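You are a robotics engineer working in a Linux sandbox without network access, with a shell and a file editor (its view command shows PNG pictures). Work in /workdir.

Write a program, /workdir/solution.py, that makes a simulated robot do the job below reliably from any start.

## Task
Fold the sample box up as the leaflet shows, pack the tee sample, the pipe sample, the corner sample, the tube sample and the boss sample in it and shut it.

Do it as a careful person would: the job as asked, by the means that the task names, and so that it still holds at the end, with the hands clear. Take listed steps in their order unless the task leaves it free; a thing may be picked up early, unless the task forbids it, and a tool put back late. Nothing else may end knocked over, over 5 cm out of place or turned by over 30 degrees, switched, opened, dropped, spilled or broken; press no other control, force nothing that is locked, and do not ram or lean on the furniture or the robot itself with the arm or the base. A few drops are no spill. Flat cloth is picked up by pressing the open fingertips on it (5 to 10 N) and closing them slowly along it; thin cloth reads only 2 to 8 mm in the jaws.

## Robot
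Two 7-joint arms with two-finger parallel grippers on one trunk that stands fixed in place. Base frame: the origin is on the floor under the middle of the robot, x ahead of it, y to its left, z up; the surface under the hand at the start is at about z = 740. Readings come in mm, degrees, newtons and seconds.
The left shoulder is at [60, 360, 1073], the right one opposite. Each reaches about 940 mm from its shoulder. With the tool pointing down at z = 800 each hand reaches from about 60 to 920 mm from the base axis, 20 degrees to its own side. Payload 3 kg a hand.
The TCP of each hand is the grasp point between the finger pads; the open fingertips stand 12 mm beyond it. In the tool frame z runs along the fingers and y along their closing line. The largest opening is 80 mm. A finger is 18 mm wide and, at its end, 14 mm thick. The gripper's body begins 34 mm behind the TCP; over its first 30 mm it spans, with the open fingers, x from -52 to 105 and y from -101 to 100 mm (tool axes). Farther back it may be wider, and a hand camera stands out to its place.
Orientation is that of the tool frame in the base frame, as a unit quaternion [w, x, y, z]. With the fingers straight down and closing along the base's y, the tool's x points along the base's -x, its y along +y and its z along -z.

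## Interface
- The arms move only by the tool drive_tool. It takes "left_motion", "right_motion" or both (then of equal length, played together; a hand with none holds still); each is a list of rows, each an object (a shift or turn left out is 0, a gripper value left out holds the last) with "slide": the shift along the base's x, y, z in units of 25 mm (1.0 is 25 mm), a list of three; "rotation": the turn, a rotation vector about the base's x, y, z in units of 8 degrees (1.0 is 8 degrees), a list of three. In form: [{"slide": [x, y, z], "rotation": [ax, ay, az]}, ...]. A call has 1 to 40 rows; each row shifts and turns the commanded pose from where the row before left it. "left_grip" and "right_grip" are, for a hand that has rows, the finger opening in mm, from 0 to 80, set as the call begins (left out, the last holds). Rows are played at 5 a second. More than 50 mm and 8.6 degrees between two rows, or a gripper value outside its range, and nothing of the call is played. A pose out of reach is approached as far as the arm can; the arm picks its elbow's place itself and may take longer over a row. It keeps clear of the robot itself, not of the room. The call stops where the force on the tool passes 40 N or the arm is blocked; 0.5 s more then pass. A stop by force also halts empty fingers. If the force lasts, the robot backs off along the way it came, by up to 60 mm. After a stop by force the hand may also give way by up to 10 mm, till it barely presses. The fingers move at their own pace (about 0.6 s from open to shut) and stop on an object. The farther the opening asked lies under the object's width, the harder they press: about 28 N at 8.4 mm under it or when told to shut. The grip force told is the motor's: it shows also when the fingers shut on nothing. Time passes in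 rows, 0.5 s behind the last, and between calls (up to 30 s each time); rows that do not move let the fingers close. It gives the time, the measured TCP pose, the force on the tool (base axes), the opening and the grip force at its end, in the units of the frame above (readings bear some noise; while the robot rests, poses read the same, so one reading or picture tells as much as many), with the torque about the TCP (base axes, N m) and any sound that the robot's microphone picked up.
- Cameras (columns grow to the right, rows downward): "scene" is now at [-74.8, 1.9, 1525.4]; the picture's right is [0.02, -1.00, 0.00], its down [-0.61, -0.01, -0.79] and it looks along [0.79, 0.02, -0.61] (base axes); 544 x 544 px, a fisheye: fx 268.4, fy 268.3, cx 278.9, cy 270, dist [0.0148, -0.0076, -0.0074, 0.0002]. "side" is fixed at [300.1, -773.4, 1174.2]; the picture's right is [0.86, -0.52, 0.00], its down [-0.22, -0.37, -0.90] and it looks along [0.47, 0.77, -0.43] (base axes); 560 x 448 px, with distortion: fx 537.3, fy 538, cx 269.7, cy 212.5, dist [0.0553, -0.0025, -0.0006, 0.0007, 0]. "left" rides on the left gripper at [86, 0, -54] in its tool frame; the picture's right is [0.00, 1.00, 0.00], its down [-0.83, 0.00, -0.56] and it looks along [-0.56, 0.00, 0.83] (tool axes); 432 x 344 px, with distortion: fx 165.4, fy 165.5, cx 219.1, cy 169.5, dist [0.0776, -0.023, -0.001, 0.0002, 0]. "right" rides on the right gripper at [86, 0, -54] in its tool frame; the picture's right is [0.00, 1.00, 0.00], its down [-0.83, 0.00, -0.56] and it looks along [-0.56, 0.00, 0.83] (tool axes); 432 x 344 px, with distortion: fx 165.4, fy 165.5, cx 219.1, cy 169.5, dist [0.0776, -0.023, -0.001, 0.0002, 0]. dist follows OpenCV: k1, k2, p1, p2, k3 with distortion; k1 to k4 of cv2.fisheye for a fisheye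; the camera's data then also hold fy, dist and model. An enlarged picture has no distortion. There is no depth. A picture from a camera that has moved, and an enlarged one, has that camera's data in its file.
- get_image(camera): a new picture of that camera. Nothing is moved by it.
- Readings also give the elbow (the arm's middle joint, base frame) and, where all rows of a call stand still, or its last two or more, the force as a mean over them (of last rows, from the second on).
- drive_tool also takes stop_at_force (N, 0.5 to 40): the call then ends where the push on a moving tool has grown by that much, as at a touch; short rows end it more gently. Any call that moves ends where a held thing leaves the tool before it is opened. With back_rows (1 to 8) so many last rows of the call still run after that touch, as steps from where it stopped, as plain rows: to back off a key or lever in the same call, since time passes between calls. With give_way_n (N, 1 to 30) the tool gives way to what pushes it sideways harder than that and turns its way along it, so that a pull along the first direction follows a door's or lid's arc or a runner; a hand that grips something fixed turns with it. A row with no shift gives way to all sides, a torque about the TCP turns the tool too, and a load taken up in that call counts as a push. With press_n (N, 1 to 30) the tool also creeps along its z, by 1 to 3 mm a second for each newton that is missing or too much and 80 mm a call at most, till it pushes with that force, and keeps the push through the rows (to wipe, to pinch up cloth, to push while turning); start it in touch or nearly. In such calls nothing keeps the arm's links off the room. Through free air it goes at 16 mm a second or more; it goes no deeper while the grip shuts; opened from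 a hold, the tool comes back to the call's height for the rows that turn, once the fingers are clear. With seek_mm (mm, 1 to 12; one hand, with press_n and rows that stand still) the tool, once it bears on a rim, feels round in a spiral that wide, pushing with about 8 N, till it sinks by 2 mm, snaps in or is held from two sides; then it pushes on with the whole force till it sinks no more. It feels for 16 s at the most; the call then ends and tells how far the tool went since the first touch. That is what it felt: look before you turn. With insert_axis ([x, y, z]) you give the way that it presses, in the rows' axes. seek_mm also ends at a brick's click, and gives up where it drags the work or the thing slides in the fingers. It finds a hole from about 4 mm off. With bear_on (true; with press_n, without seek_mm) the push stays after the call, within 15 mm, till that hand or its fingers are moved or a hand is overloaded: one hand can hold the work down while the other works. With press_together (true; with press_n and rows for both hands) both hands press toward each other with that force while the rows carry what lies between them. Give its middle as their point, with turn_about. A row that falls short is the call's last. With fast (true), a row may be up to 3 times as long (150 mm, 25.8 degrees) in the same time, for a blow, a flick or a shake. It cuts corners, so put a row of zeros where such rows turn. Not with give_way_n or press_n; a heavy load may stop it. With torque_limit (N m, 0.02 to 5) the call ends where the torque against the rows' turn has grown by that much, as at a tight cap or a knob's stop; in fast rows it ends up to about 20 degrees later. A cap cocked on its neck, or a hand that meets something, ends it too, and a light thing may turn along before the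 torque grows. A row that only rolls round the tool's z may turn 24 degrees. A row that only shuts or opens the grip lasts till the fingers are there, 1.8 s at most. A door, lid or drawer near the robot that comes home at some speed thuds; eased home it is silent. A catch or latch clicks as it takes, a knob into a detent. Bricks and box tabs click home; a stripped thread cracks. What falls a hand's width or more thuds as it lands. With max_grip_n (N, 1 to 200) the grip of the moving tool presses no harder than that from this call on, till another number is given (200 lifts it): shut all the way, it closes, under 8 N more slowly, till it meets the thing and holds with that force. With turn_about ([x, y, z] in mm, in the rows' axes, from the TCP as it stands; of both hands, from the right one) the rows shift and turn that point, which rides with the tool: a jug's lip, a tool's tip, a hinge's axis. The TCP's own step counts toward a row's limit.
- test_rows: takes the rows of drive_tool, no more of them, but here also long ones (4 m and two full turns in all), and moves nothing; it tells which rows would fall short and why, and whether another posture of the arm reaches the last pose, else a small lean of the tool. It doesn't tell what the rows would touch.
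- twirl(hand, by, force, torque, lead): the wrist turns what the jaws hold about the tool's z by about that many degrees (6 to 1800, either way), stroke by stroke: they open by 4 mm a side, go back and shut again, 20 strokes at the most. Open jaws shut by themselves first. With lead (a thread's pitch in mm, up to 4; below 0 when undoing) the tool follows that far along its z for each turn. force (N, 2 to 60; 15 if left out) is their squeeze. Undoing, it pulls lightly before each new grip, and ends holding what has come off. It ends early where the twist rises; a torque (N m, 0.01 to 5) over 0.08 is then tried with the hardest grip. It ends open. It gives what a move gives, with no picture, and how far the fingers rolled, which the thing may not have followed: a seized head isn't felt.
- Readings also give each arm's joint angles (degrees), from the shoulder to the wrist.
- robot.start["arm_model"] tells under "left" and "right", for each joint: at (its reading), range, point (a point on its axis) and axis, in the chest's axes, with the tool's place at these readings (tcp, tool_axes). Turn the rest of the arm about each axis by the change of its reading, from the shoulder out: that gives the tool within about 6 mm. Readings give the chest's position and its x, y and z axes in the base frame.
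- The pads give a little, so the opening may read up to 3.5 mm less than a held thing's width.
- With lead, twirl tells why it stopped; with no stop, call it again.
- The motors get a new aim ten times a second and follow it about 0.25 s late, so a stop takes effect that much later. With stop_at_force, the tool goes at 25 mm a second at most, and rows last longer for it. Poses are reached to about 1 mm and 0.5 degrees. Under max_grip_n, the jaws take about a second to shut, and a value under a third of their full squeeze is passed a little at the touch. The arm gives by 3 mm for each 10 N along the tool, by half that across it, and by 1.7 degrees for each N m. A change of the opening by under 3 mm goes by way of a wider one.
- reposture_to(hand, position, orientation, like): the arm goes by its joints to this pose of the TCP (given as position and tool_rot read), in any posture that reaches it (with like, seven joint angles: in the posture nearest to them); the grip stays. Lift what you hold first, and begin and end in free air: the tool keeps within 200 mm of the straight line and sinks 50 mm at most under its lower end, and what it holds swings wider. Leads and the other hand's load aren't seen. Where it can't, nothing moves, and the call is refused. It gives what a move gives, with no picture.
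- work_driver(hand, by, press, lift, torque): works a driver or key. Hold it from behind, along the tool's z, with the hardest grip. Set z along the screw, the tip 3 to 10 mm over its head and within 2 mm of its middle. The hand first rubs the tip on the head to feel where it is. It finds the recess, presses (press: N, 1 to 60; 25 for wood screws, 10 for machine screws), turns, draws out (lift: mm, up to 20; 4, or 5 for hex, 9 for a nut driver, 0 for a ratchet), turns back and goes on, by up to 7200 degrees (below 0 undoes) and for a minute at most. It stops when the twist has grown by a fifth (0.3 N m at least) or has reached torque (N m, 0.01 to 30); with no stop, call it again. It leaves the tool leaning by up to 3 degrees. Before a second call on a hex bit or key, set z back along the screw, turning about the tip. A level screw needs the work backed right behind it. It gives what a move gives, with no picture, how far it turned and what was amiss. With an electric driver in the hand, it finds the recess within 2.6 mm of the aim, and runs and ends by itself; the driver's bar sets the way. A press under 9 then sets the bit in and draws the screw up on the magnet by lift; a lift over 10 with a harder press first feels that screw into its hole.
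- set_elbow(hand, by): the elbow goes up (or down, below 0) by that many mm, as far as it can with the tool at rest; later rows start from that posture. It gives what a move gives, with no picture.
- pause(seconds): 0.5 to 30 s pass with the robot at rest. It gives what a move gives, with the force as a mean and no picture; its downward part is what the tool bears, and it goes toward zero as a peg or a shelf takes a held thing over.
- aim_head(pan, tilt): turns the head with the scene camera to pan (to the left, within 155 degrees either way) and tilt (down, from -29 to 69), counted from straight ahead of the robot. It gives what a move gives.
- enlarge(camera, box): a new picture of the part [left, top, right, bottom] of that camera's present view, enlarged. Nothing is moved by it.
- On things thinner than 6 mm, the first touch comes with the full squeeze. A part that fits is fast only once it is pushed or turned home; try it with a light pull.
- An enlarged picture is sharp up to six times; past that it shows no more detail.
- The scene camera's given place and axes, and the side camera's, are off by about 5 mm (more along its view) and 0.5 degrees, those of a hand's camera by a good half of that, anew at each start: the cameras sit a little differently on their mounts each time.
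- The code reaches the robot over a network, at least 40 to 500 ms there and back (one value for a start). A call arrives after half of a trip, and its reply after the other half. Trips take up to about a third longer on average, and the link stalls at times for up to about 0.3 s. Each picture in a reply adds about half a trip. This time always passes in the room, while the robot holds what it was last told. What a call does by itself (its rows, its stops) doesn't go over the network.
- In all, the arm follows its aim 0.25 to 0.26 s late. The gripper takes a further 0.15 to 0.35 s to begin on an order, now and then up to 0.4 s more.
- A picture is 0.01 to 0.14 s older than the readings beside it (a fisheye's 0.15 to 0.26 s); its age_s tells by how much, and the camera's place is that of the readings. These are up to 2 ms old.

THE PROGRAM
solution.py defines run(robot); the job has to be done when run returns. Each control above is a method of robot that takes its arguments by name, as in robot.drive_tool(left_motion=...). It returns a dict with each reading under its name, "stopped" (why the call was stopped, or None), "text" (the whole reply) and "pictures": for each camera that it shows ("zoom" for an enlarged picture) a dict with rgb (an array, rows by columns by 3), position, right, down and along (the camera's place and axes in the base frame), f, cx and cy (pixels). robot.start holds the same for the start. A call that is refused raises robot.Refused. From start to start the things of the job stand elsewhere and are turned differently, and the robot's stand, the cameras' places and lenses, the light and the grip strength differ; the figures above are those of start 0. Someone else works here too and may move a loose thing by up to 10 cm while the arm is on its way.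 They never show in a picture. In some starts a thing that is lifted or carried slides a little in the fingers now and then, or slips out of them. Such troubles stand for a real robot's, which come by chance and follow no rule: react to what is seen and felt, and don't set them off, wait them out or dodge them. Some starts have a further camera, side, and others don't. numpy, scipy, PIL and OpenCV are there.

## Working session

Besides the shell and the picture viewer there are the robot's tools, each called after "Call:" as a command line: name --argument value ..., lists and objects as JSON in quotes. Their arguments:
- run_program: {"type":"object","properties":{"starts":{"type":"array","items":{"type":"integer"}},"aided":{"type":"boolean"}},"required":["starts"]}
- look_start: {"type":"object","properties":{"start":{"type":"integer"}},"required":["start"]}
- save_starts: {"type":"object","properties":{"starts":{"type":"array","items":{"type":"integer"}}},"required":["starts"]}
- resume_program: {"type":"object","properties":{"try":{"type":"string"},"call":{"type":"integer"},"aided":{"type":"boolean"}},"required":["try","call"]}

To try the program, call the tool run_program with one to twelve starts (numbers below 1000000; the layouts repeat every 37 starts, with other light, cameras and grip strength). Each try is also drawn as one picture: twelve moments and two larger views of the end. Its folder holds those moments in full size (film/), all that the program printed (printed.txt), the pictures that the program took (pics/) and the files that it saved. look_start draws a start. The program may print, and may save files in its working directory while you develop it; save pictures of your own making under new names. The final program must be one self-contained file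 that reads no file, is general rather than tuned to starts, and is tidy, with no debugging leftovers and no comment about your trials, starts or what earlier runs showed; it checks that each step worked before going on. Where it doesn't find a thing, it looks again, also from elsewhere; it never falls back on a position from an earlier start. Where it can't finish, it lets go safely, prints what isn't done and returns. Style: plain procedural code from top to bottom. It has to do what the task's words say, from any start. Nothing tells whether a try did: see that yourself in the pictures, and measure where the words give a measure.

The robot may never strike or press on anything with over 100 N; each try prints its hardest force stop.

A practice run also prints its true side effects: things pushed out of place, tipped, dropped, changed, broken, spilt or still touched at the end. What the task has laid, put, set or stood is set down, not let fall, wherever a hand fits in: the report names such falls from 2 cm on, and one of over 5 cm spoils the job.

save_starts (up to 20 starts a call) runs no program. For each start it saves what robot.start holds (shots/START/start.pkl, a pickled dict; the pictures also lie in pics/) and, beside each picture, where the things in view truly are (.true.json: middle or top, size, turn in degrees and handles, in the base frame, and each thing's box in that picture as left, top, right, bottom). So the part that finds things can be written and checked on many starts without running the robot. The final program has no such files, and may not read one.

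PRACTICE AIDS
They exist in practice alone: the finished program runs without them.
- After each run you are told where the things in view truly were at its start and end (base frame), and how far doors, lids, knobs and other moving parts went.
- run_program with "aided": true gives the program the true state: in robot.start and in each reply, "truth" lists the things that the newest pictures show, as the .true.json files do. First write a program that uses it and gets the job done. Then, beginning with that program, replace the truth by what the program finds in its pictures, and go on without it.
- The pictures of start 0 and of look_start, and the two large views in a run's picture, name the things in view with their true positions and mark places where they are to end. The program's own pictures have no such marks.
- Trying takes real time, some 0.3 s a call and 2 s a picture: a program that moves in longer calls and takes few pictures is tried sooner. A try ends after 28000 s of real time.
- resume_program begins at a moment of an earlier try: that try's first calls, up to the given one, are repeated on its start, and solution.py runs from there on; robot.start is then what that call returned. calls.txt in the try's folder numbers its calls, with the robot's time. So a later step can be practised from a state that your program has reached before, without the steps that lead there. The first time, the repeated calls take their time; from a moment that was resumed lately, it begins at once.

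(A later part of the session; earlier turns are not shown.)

Call:
run_program --starts '[112,114,119,122,116,120]' --aided true

```text
start 112: the program ran to its end; ended at 1438 s after 600 calls; force stops 0; side effects: none; picture: runs/082_start112/film.png
truly, at the start (base frame, mm): sample box middle [530.0, -255.0, 741.0], turned -150.0 degrees; tee sample middle [543.0, 31.0, 755.0], turned 95.0 degrees; sample box inside top [531.0, -256.0, 743.0], turned -150.0 degrees; pipe sample middle [542.0, 239.0, 755.0], turned -90.0 degrees; corner sample middle [421.0, 83.0, 755.0], turned 9.0 degrees; tube sample middle [744.0, -72.0, 755.0], turned -19.0 degrees; boss sample middle [622.0, 95.0, 754.0], turned 119.0 degrees; sample box back wall middle [583.0, -348.0, 741.0], turned to -0.0 degrees (shut 90.0, open 0.0); sample box right back ear middle [481.0, -406.0, 741.0], turned to 0.0 degrees (shut 90.0, open 0.0); sample box right side middle [428.0, -313.0, 741.0], turned to 0.0 degrees (shut 90.0, open 0.0); sample box left back ear middle [684.0, -290.0, 741.0], turned to 0.0 degrees (shut 90.0, open 0.0); sample box lid middle [634.0, -437.0, 741.0], turned to 0.0 degrees (shut 90.0, open 0.0); sample box left side middle [631.0, -197.0, 741.0], turned to 0.0 degrees (shut 90.0, open 0.0); sample box front wall middle [476.0, -162.0, 741.0], turned to -0.0 degrees (shut 90.0, open 0.0); sample box right lid wing middle [543.0, -492.0, 741.0], turned to 0.0 degrees (shut 90.0, open 0.0); sample box left lid wing middle [728.0, -387.0, 741.0], turned to 0.0 degrees (shut 90.0, open 0.0)
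truly, at the end (base frame, mm): sample box middle [455.0, 20.0, 741.0], turned -179.0 degrees; tee sample middle [419.0, -10.0, 765.0], turned 109.0 degrees; sample box inside top [455.0, 18.0, 743.0], turned -179.0 degrees; pipe sample middle [486.0, -10.0, 758.0], turned -111.0 degrees; corner sample middle [520.0, 50.0, 758.0], turned 91.0 degrees; tube sample middle [412.0, 50.0, 758.0], turned 91.0 degrees; boss sample middle [457.0, 49.0, 757.0], turned -180.0 degrees
truly, parts that move: sample box back wall turns from 90 (shut) to 0 (open) degrees: -0 at the start, -0.3 to 90.5 on the way, 87.5 at the end; sample box right back ear turns from 90 (shut) to 0 (open) degrees: 0 at the start, -14 to 155.6 on the way, 89.6 at the end; sample box right side turns from 90 (shut) to 0 (open) degrees: 0 at the start, 0 to 141.4 on the way, 89.3 at the end; sample box left back ear turns from 90 (shut) to 0 (open) degrees: 0 at the start, -19.3 to 155.1 on the way, 89.5 at the end; sample box lid turns from 90 (shut) to 0 (open) degrees: 0 at the start, -1.2 to 92.5 on the way, 92.5 at the end; sample box left side turns from 90 (shut) to 0 (open) degrees: 0 at the start, 0 to 143.2 on the way, 90.1 at the end; sample box front wall turns from 90 (shut) to 0 (open) degrees: -0 at the start, -0 to 91 on the way, 89.6 at the end; sample box right lid wing turns from 90 (shut) to 0 (open) degrees: 0 at the start, 0 to 156.7 on the way, 90.2 at the end

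start 114: the program ran to its end; ended at 1381 s after 601 calls; force stops 1, the hardest at 40 N; side effects: none; picture: runs/082_start114/film.png
truly, at the start (base frame, mm): sample box middle [625.0, -304.0, 741.0], turned -179.0 degrees; tee sample middle [511.0, 68.0, 755.0], turned -11.0 degrees; sample box inside top [625.0, -306.0, 743.0], turned -179.0 degrees; pipe sample middle [721.0, 168.0, 755.0], turned -43.0 degrees; corner sample middle [592.0, 18.0, 755.0], turned -5.0 degrees; tube sample middle [435.0, 1.0, 755.0], turned -98.0 degrees; boss sample middle [642.0, 137.0, 754.0], turned -4.0 degrees; sample box right front ear middle [507.0, -199.0, 741.0], turned to -0.0 degrees (shut 90.0, open 0.0); sample box right side middle [508.0, -306.0, 741.0], turned to 0.0 degrees (shut 90.0, open 0.0); sample box front wall middle [624.0, -197.0, 741.0], turned to -0.0 degrees (shut 90.0, open 0.0); sample box wall top middle [623.0, -168.0, 741.0], turned to -0.0 degrees (shut 90.0, open 0.0); sample box inner wall middle [623.0, -140.0, 741.0], turned to -0.0 degrees (shut 90.0, open 0.0); sample box right back ear middle [510.0, -413.0, 741.0], turned to 0.0 degrees (shut 90.0, open 0.0); sample box back wall middle [627.0, -412.0, 741.0], turned to -0.0 degrees (shut 90.0, open 0.0); sample box left front ear middle [741.0, -195.0, 741.0], turned to -0.0 degrees (shut 90.0, open 0.0); sample box left side middle [743.0, -302.0, 741.0], turned to 0.0 degrees (shut 90.0, open 0.0)
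truly, at the end (base frame, mm): sample box middle [506.0, 20.0, 741.0], turned -179.0 degrees; tee sample middle [474.0, -11.0, 765.0], turned 112.0 degrees; sample box inside top [506.0, 18.0, 743.0], turned -179.0 degrees; pipe sample middle [550.0, 62.0, 764.0], turned -89.0 degrees; corner sample middle [571.0, 15.0, 758.0], turned 91.0 degrees; tube sample middle [503.0, 45.0, 758.0], turned 90.0 degrees; boss sample middle [526.0, -15.0, 757.0], turned 103.0 degrees
truly, parts that move: sample box right front ear turns from 90 (shut) to 0 (open) degrees: -0 at the start, -23 to 155.2 on the way, 89.6 at the end; sample box right side turns from 90 (shut) to 0 (open) degrees: 0 at the start, 0 to 144.5 on the way, 89.3 at the end; sample box front wall turns from 90 (shut) to 0 (open) degrees: -0 at the start, -0.1 to 90.7 on the way, 89.5 at the end; sample box wall top turns from 90 (shut) to 0 (open) degrees: -0 at the start, -0.2 to 97.5 on the way, 81.8 at the end; sample box inner wall turns from 90 (shut) to 0 (open) degrees: -0 at the start, -0 to 108.9 on the way, 97.3 at the end; sample box right back ear turns from 90 (shut) to 0 (open) degrees: 0 at the start, -23 to 155.4 on the way, 89.6 at the end; sample box back wall turns from 90 (shut) to 0 (open) degrees: -0 at the start, -1 to 90.5 on the way, 87.5 at the end; sample box left front ear turns from 90 (shut) to 0 (open) degrees: -0 at the start, -20.1 to 154.7 on the way, 89.6 at the end

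start 119: the program ran to its end; ended at 1274 s after 596 calls; force stops 0; side effects: none; picture: runs/082_start119/film.png
truly, at the start (base frame, mm): sample box middle [617.0, -108.0, 741.0], turned -152.0 degrees; tee sample middle [569.0, 293.0, 755.0], turned 105.0 degrees; sample box inside top [617.0, -110.0, 743.0], turned -152.0 degrees; pipe sample middle [870.0, 105.0, 755.0], turned 86.0 degrees; corner sample middle [801.0, 279.0, 755.0], turned 107.0 degrees; tube sample middle [731.0, 193.0, 755.0], turned 90.0 degrees; boss sample middle [598.0, 130.0, 754.0], turned -25.0 degrees; sample box right side middle [513.0, -163.0, 741.0], turned to 0.0 degrees (shut 90.0, open 0.0); sample box right front ear middle [463.0, -68.0, 741.0], turned to -0.0 degrees (shut 90.0, open 0.0); sample box front wall middle [567.0, -13.0, 741.0], turned to -0.0 degrees (shut 90.0, open 0.0); sample box right back ear middle [563.0, -257.0, 741.0], turned to 0.0 degrees (shut 90.0, open 0.0); sample box back wall middle [667.0, -203.0, 741.0], turned to -0.0 degrees (shut 90.0, open 0.0); sample box wall top middle [553.0, 12.0, 741.0], turned to -0.0 degrees (shut 90.0, open 0.0); sample box inner wall middle [540.0, 37.0, 741.0], turned to -0.0 degrees (shut 90.0, open 0.0); sample box left side middle [720.0, -54.0, 741.0], turned to 0.0 degrees (shut 90.0, open 0.0); sample box left front ear middle [670.0, 41.0, 741.0], turned to -0.0 degrees (shut 90.0, open 0.0)
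truly, at the end (base frame, mm): sample box middle [552.0, 20.0, 741.0], turned -180.0 degrees; tee sample middle [593.0, 54.0, 765.0], turned 108.0 degrees; sample box inside top [552.0, 18.0, 743.0], turned -180.0 degrees; pipe sample middle [580.0, -17.0, 758.0], turned -153.0 degrees; corner sample middle [559.0, 34.0, 758.0], turned 91.0 degrees; tube sample middle [518.0, -11.0, 758.0], turned -90.0 degrees; boss sample middle [503.0, 44.0, 757.0], turned 0.0 degrees
truly, parts that move: sample box right side turns from 90 (shut) to 0 (open) degrees: 0 at the start, 0 to 138.7 on the way, 89.3 at the end; sample box right front ear turns from 90 (shut) to 0 (open) degrees: -0 at the start, -8.4 to 154.9 on the way, 89.6 at the end; sample box front wall turns from 90 (shut) to 0 (open) degrees: -0 at the start, -0.8 to 91 on the way, 89.6 at the end; sample box right back ear turns from 90 (shut) to 0 (open) degrees: 0 at the start, -8.4 to 155.4 on the way, 89.7 at the end; sample box back wall turns from 90 (shut) to 0 (open) degrees: -0 at the start, -0.1 to 90.5 on the way, 87.5 at the end; sample box wall top turns from 90 (shut) to 0 (open) degrees: -0 at the start, -0.2 to 90.6 on the way, 78.4 at the end; sample box inner wall turns from 90 (shut) to 0 (open) degrees: -0 at the start, -0 to 110.4 on the way, 100.7 at the end; sample box left side turns from 90 (shut) to 0 (open) degrees: 0 at the start, 0 to 143.5 on the way, 89.8 at the end

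start 122: the program ran to its end; ended at 1358 s after 631 calls; force stops 0; side effects: none; picture: runs/082_start122/film.png
truly, at the start (base frame, mm): sample box middle [663.0, -128.0, 741.0], turned -169.0 degrees; tee sample middle [593.0, 220.0, 755.0], turned 122.0 degrees; sample box inside top [663.0, -129.0, 743.0], turned -169.0 degrees; pipe sample middle [604.0, 100.0, 755.0], turned 138.0 degrees; corner sample middle [726.0, 157.0, 755.0], turned -55.0 degrees; tube sample middle [789.0, 94.0, 755.0], turned 98.0 degrees; boss sample middle [590.0, 329.0, 754.0], turned 9.0 degrees; sample box right side middle [548.0, -150.0, 741.0], turned to 0.0 degrees (shut 90.0, open 0.0); sample box back wall middle [683.0, -233.0, 741.0], turned to -0.0 degrees (shut 90.0, open 0.0); sample box right back ear middle [568.0, -255.0, 741.0], turned to 0.0 degrees (shut 90.0, open 0.0); sample box front wall middle [643.0, -22.0, 741.0], turned to -0.0 degrees (shut 90.0, open 0.0); sample box right front ear middle [528.0, -44.0, 741.0], turned to -0.0 degrees (shut 90.0, open 0.0); sample box left side middle [778.0, -106.0, 741.0], turned to 0.0 degrees (shut 90.0, open 0.0); sample box lid middle [702.0, -333.0, 741.0], turned to 0.0 degrees (shut 90.0, open 0.0); sample box right lid wing middle [598.0, -357.0, 741.0], turned to 0.0 degrees (shut 90.0, open 0.0); sample box wall top middle [637.0, 6.0, 741.0], turned to -0.0 degrees (shut 90.0, open 0.0)
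truly, at the end (base frame, mm): sample box middle [607.0, 21.0, 741.0], turned -180.0 degrees; tee sample middle [565.0, 47.0, 765.0], turned 70.0 degrees; sample box inside top [607.0, 19.0, 743.0], turned -180.0 degrees; pipe sample middle [602.0, 47.0, 758.0], turned 129.0 degrees; corner sample middle [642.0, 51.0, 758.0], turned -90.0 degrees; tube sample middle [637.0, -10.0, 758.0], turned -89.0 degrees; boss sample middle [575.0, -7.0, 757.0], turned 89.0 degrees
truly, parts that move: sample box right side turns from 90 (shut) to 0 (open) degrees: 0 at the start, 0 to 144.3 on the way, 89.4 at the end; sample box back wall turns from 90 (shut) to 0 (open) degrees: -0 at the start, -1.1 to 90.5 on the way, 87.6 at the end; sample box right back ear turns from 90 (shut) to 0 (open) degrees: 0 at the start, -22.4 to 155 on the way, 89.6 at the end; sample box front wall turns from 90 (shut) to 0 (open) degrees: -0 at the start, -0.8 to 90.6 on the way, 89.5 at the end; sample box right front ear turns from 90 (shut) to 0 (open) degrees: -0 at the start, -22.4 to 155.1 on the way, 89.6 at the end; sample box left side turns from 90 (shut) to 0 (open) degrees: 0 at the start, 0 to 143 on the way, 90.3 at the end; sample box lid turns from 90 (shut) to 0 (open) degrees: 0 at the start, -0.8 to 93 on the way, 93 at the end; sample box right lid wing turns from 90 (shut) to 0 (open) degrees: 0 at the start, 0 to 158.3 on the way, 91.2 at the end

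start 116: the program ran to its end; ended at 1345 s after 598 calls; force stops 0; side effects: tee sample was let fall 2 cm into its place; picture: runs/082_start116/film.png
truly, at the start (base frame, mm): sample box middle [588.0, -163.0, 741.0], turned 149.0 degrees; tee sample middle [467.0, 293.0, 755.0], turned 113.0 degrees; sample box inside top [588.0, -164.0, 743.0], turned 149.0 degrees; pipe sample middle [635.0, 157.0, 755.0], turned -98.0 degrees; corner sample middle [689.0, 85.0, 755.0], turned -143.0 degrees; tube sample middle [441.0, 49.0, 755.0], turned -23.0 degrees; boss sample middle [493.0, 128.0, 754.0], turned -62.0 degrees; sample box back wall middle [533.0, -255.0, 741.0], turned to -0.0 degrees (shut 90.0, open 0.0); sample box left back ear middle [634.0, -314.0, 741.0], turned to 0.0 degrees (shut 90.0, open 0.0); sample box left side middle [689.0, -223.0, 741.0], turned to 0.0 degrees (shut 90.0, open 0.0); sample box lid middle [481.0, -342.0, 741.0], turned to 0.0 degrees (shut 90.0, open 0.0); sample box right back ear middle [433.0, -194.0, 741.0], turned to 0.0 degrees (shut 90.0, open 0.0); sample box right side middle [488.0, -102.0, 741.0], turned to 0.0 degrees (shut 90.0, open 0.0); sample box left lid wing middle [570.0, -400.0, 741.0], turned to 0.0 degrees (shut 90.0, open 0.0); sample box front wall middle [644.0, -71.0, 741.0], turned to -0.0 degrees (shut 90.0, open 0.0); sample box right lid wing middle [388.0, -290.0, 741.0], turned to 0.0 degrees (shut 90.0, open 0.0)
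truly, at the end (base frame, mm): sample box middle [505.0, 22.0, 741.0], turned -179.0 degrees; tee sample middle [463.0, 36.0, 765.0], turned 107.0 degrees; sample box inside top [505.0, 21.0, 743.0], turned -179.0 degrees; pipe sample middle [503.0, 40.0, 758.0], turned -5.0 degrees; corner sample middle [540.0, 53.0, 758.0], turned -90.0 degrees; tube sample middle [474.0, -12.0, 758.0], turned -89.0 degrees; boss sample middle [535.0, -13.0, 757.0], turned 91.0 degrees
truly, parts that move: sample box back wall turns from 90 (shut) to 0 (open) degrees: -0 at the start, -1.4 to 90.5 on the way, 87.5 at the end; sample box left back ear turns from 90 (shut) to 0 (open) degrees: 0 at the start, -19 to 154.5 on the way, 89.5 at the end; sample box left side turns from 90 (shut) to 0 (open) degrees: 0 at the start, 0 to 143.1 on the way, 90 at the end; sample box lid turns from 90 (shut) to 0 (open) degrees: 0 at the start, -0.8 to 92 on the way, 92 at the end; sample box right back ear turns from 90 (shut) to 0 (open) degrees: 0 at the start, -20.5 to 155.4 on the way, 89.5 at the end; sample box right side turns from 90 (shut) to 0 (open) degrees: 0 at the start, 0 to 143.6 on the way, 89.2 at the end; sample box left lid wing turns from 90 (shut) to 0 (open) degrees: 0 at the start, 0 to 165.7 on the way, 90.3 at the end; sample box front wall turns from 90 (shut) to 0 (open) degrees: -0 at the start, -0.8 to 90.7 on the way, 89.5 at the end

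start 120: the program ran to its end; ended at 1390 s after 548 calls; force stops 0; side effects: none; picture: runs/082_start120/film.png
truly, at the start (base frame, mm): sample box middle [545.0, -192.0, 741.0], turned -162.0 degrees; tee sample middle [755.0, 213.0, 755.0], turned -74.0 degrees; sample box inside top [546.0, -193.0, 743.0], turned -162.0 degrees; pipe sample middle [716.0, 53.0, 755.0], turned -126.0 degrees; corner sample middle [483.0, 185.0, 755.0], turned -148.0 degrees; tube sample middle [535.0, 87.0, 755.0], turned 119.0 degrees; boss sample middle [554.0, 163.0, 754.0], turned -125.0 degrees; sample box left side middle [657.0, -155.0, 741.0], turned to 0.0 degrees (shut 90.0, open 0.0); sample box left back ear middle [690.0, -256.0, 741.0], turned to 0.0 degrees (shut 90.0, open 0.0); sample box back wall middle [579.0, -293.0, 741.0], turned to -0.0 degrees (shut 90.0, open 0.0); sample box left front ear middle [623.0, -53.0, 741.0], turned to -0.0 degrees (shut 90.0, open 0.0); sample box front wall middle [512.0, -90.0, 741.0], turned to -0.0 degrees (shut 90.0, open 0.0); sample box wall top middle [503.0, -62.0, 741.0], turned to -0.0 degrees (shut 90.0, open 0.0); sample box right side middle [434.0, -229.0, 741.0], turned to 0.0 degrees (shut 90.0, open 0.0); sample box left lid wing middle [714.0, -360.0, 741.0], turned to 0.0 degrees (shut 90.0, open 0.0); sample box lid middle [612.0, -390.0, 741.0], turned to 0.0 degrees (shut 90.0, open 0.0)
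truly, at the end (base frame, mm): sample box middle [505.0, 23.0, 741.0], turned -179.0 degrees; tee sample middle [453.0, 52.0, 758.0], turned -89.0 degrees; sample box inside top [505.0, 22.0, 743.0], turned -179.0 degrees; pipe sample middle [500.0, 51.0, 758.0], turned -125.0 degrees; corner sample middle [540.0, 54.0, 758.0], turned -89.0 degrees; tube sample middle [535.0, -7.0, 758.0], turned -89.0 degrees; boss sample middle [470.0, -4.0, 757.0], turned -179.0 degrees
truly, parts that move: sample box left side turns from 90 (shut) to 0 (open) degrees: 0 at the start, 0 to 144.7 on the way, 90 at the end; sample box left back ear turns from 90 (shut) to 0 (open) degrees: 0 at the start, -23.3 to 154.8 on the way, 89.5 at the end; sample box back wall turns from 90 (shut) to 0 (open) degrees: -0 at the start, -1.8 to 90.5 on the way, 87.5 at the end; sample box left front ear turns from 90 (shut) to 0 (open) degrees: -0 at the start, -23.4 to 154.7 on the way, 89.6 at the end; sample box front wall turns from 90 (shut) to 0 (open) degrees: -0 at the start, -0.1 to 90.7 on the way, 89.5 at the end; sample box wall top turns from 90 (shut) to 0 (open) degrees: -0 at the start, -0.2 to 97.6 on the way, 80.6 at the end; sample box right side turns from 90 (shut) to 0 (open) degrees: 0 at the start, 0 to 140.2 on the way, 89.3 at the end; sample box left lid wing turns from 90 (shut) to 0 (open) degrees: 0 at the start, 0 to 166.4 on the way, 90.2 at the end
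```

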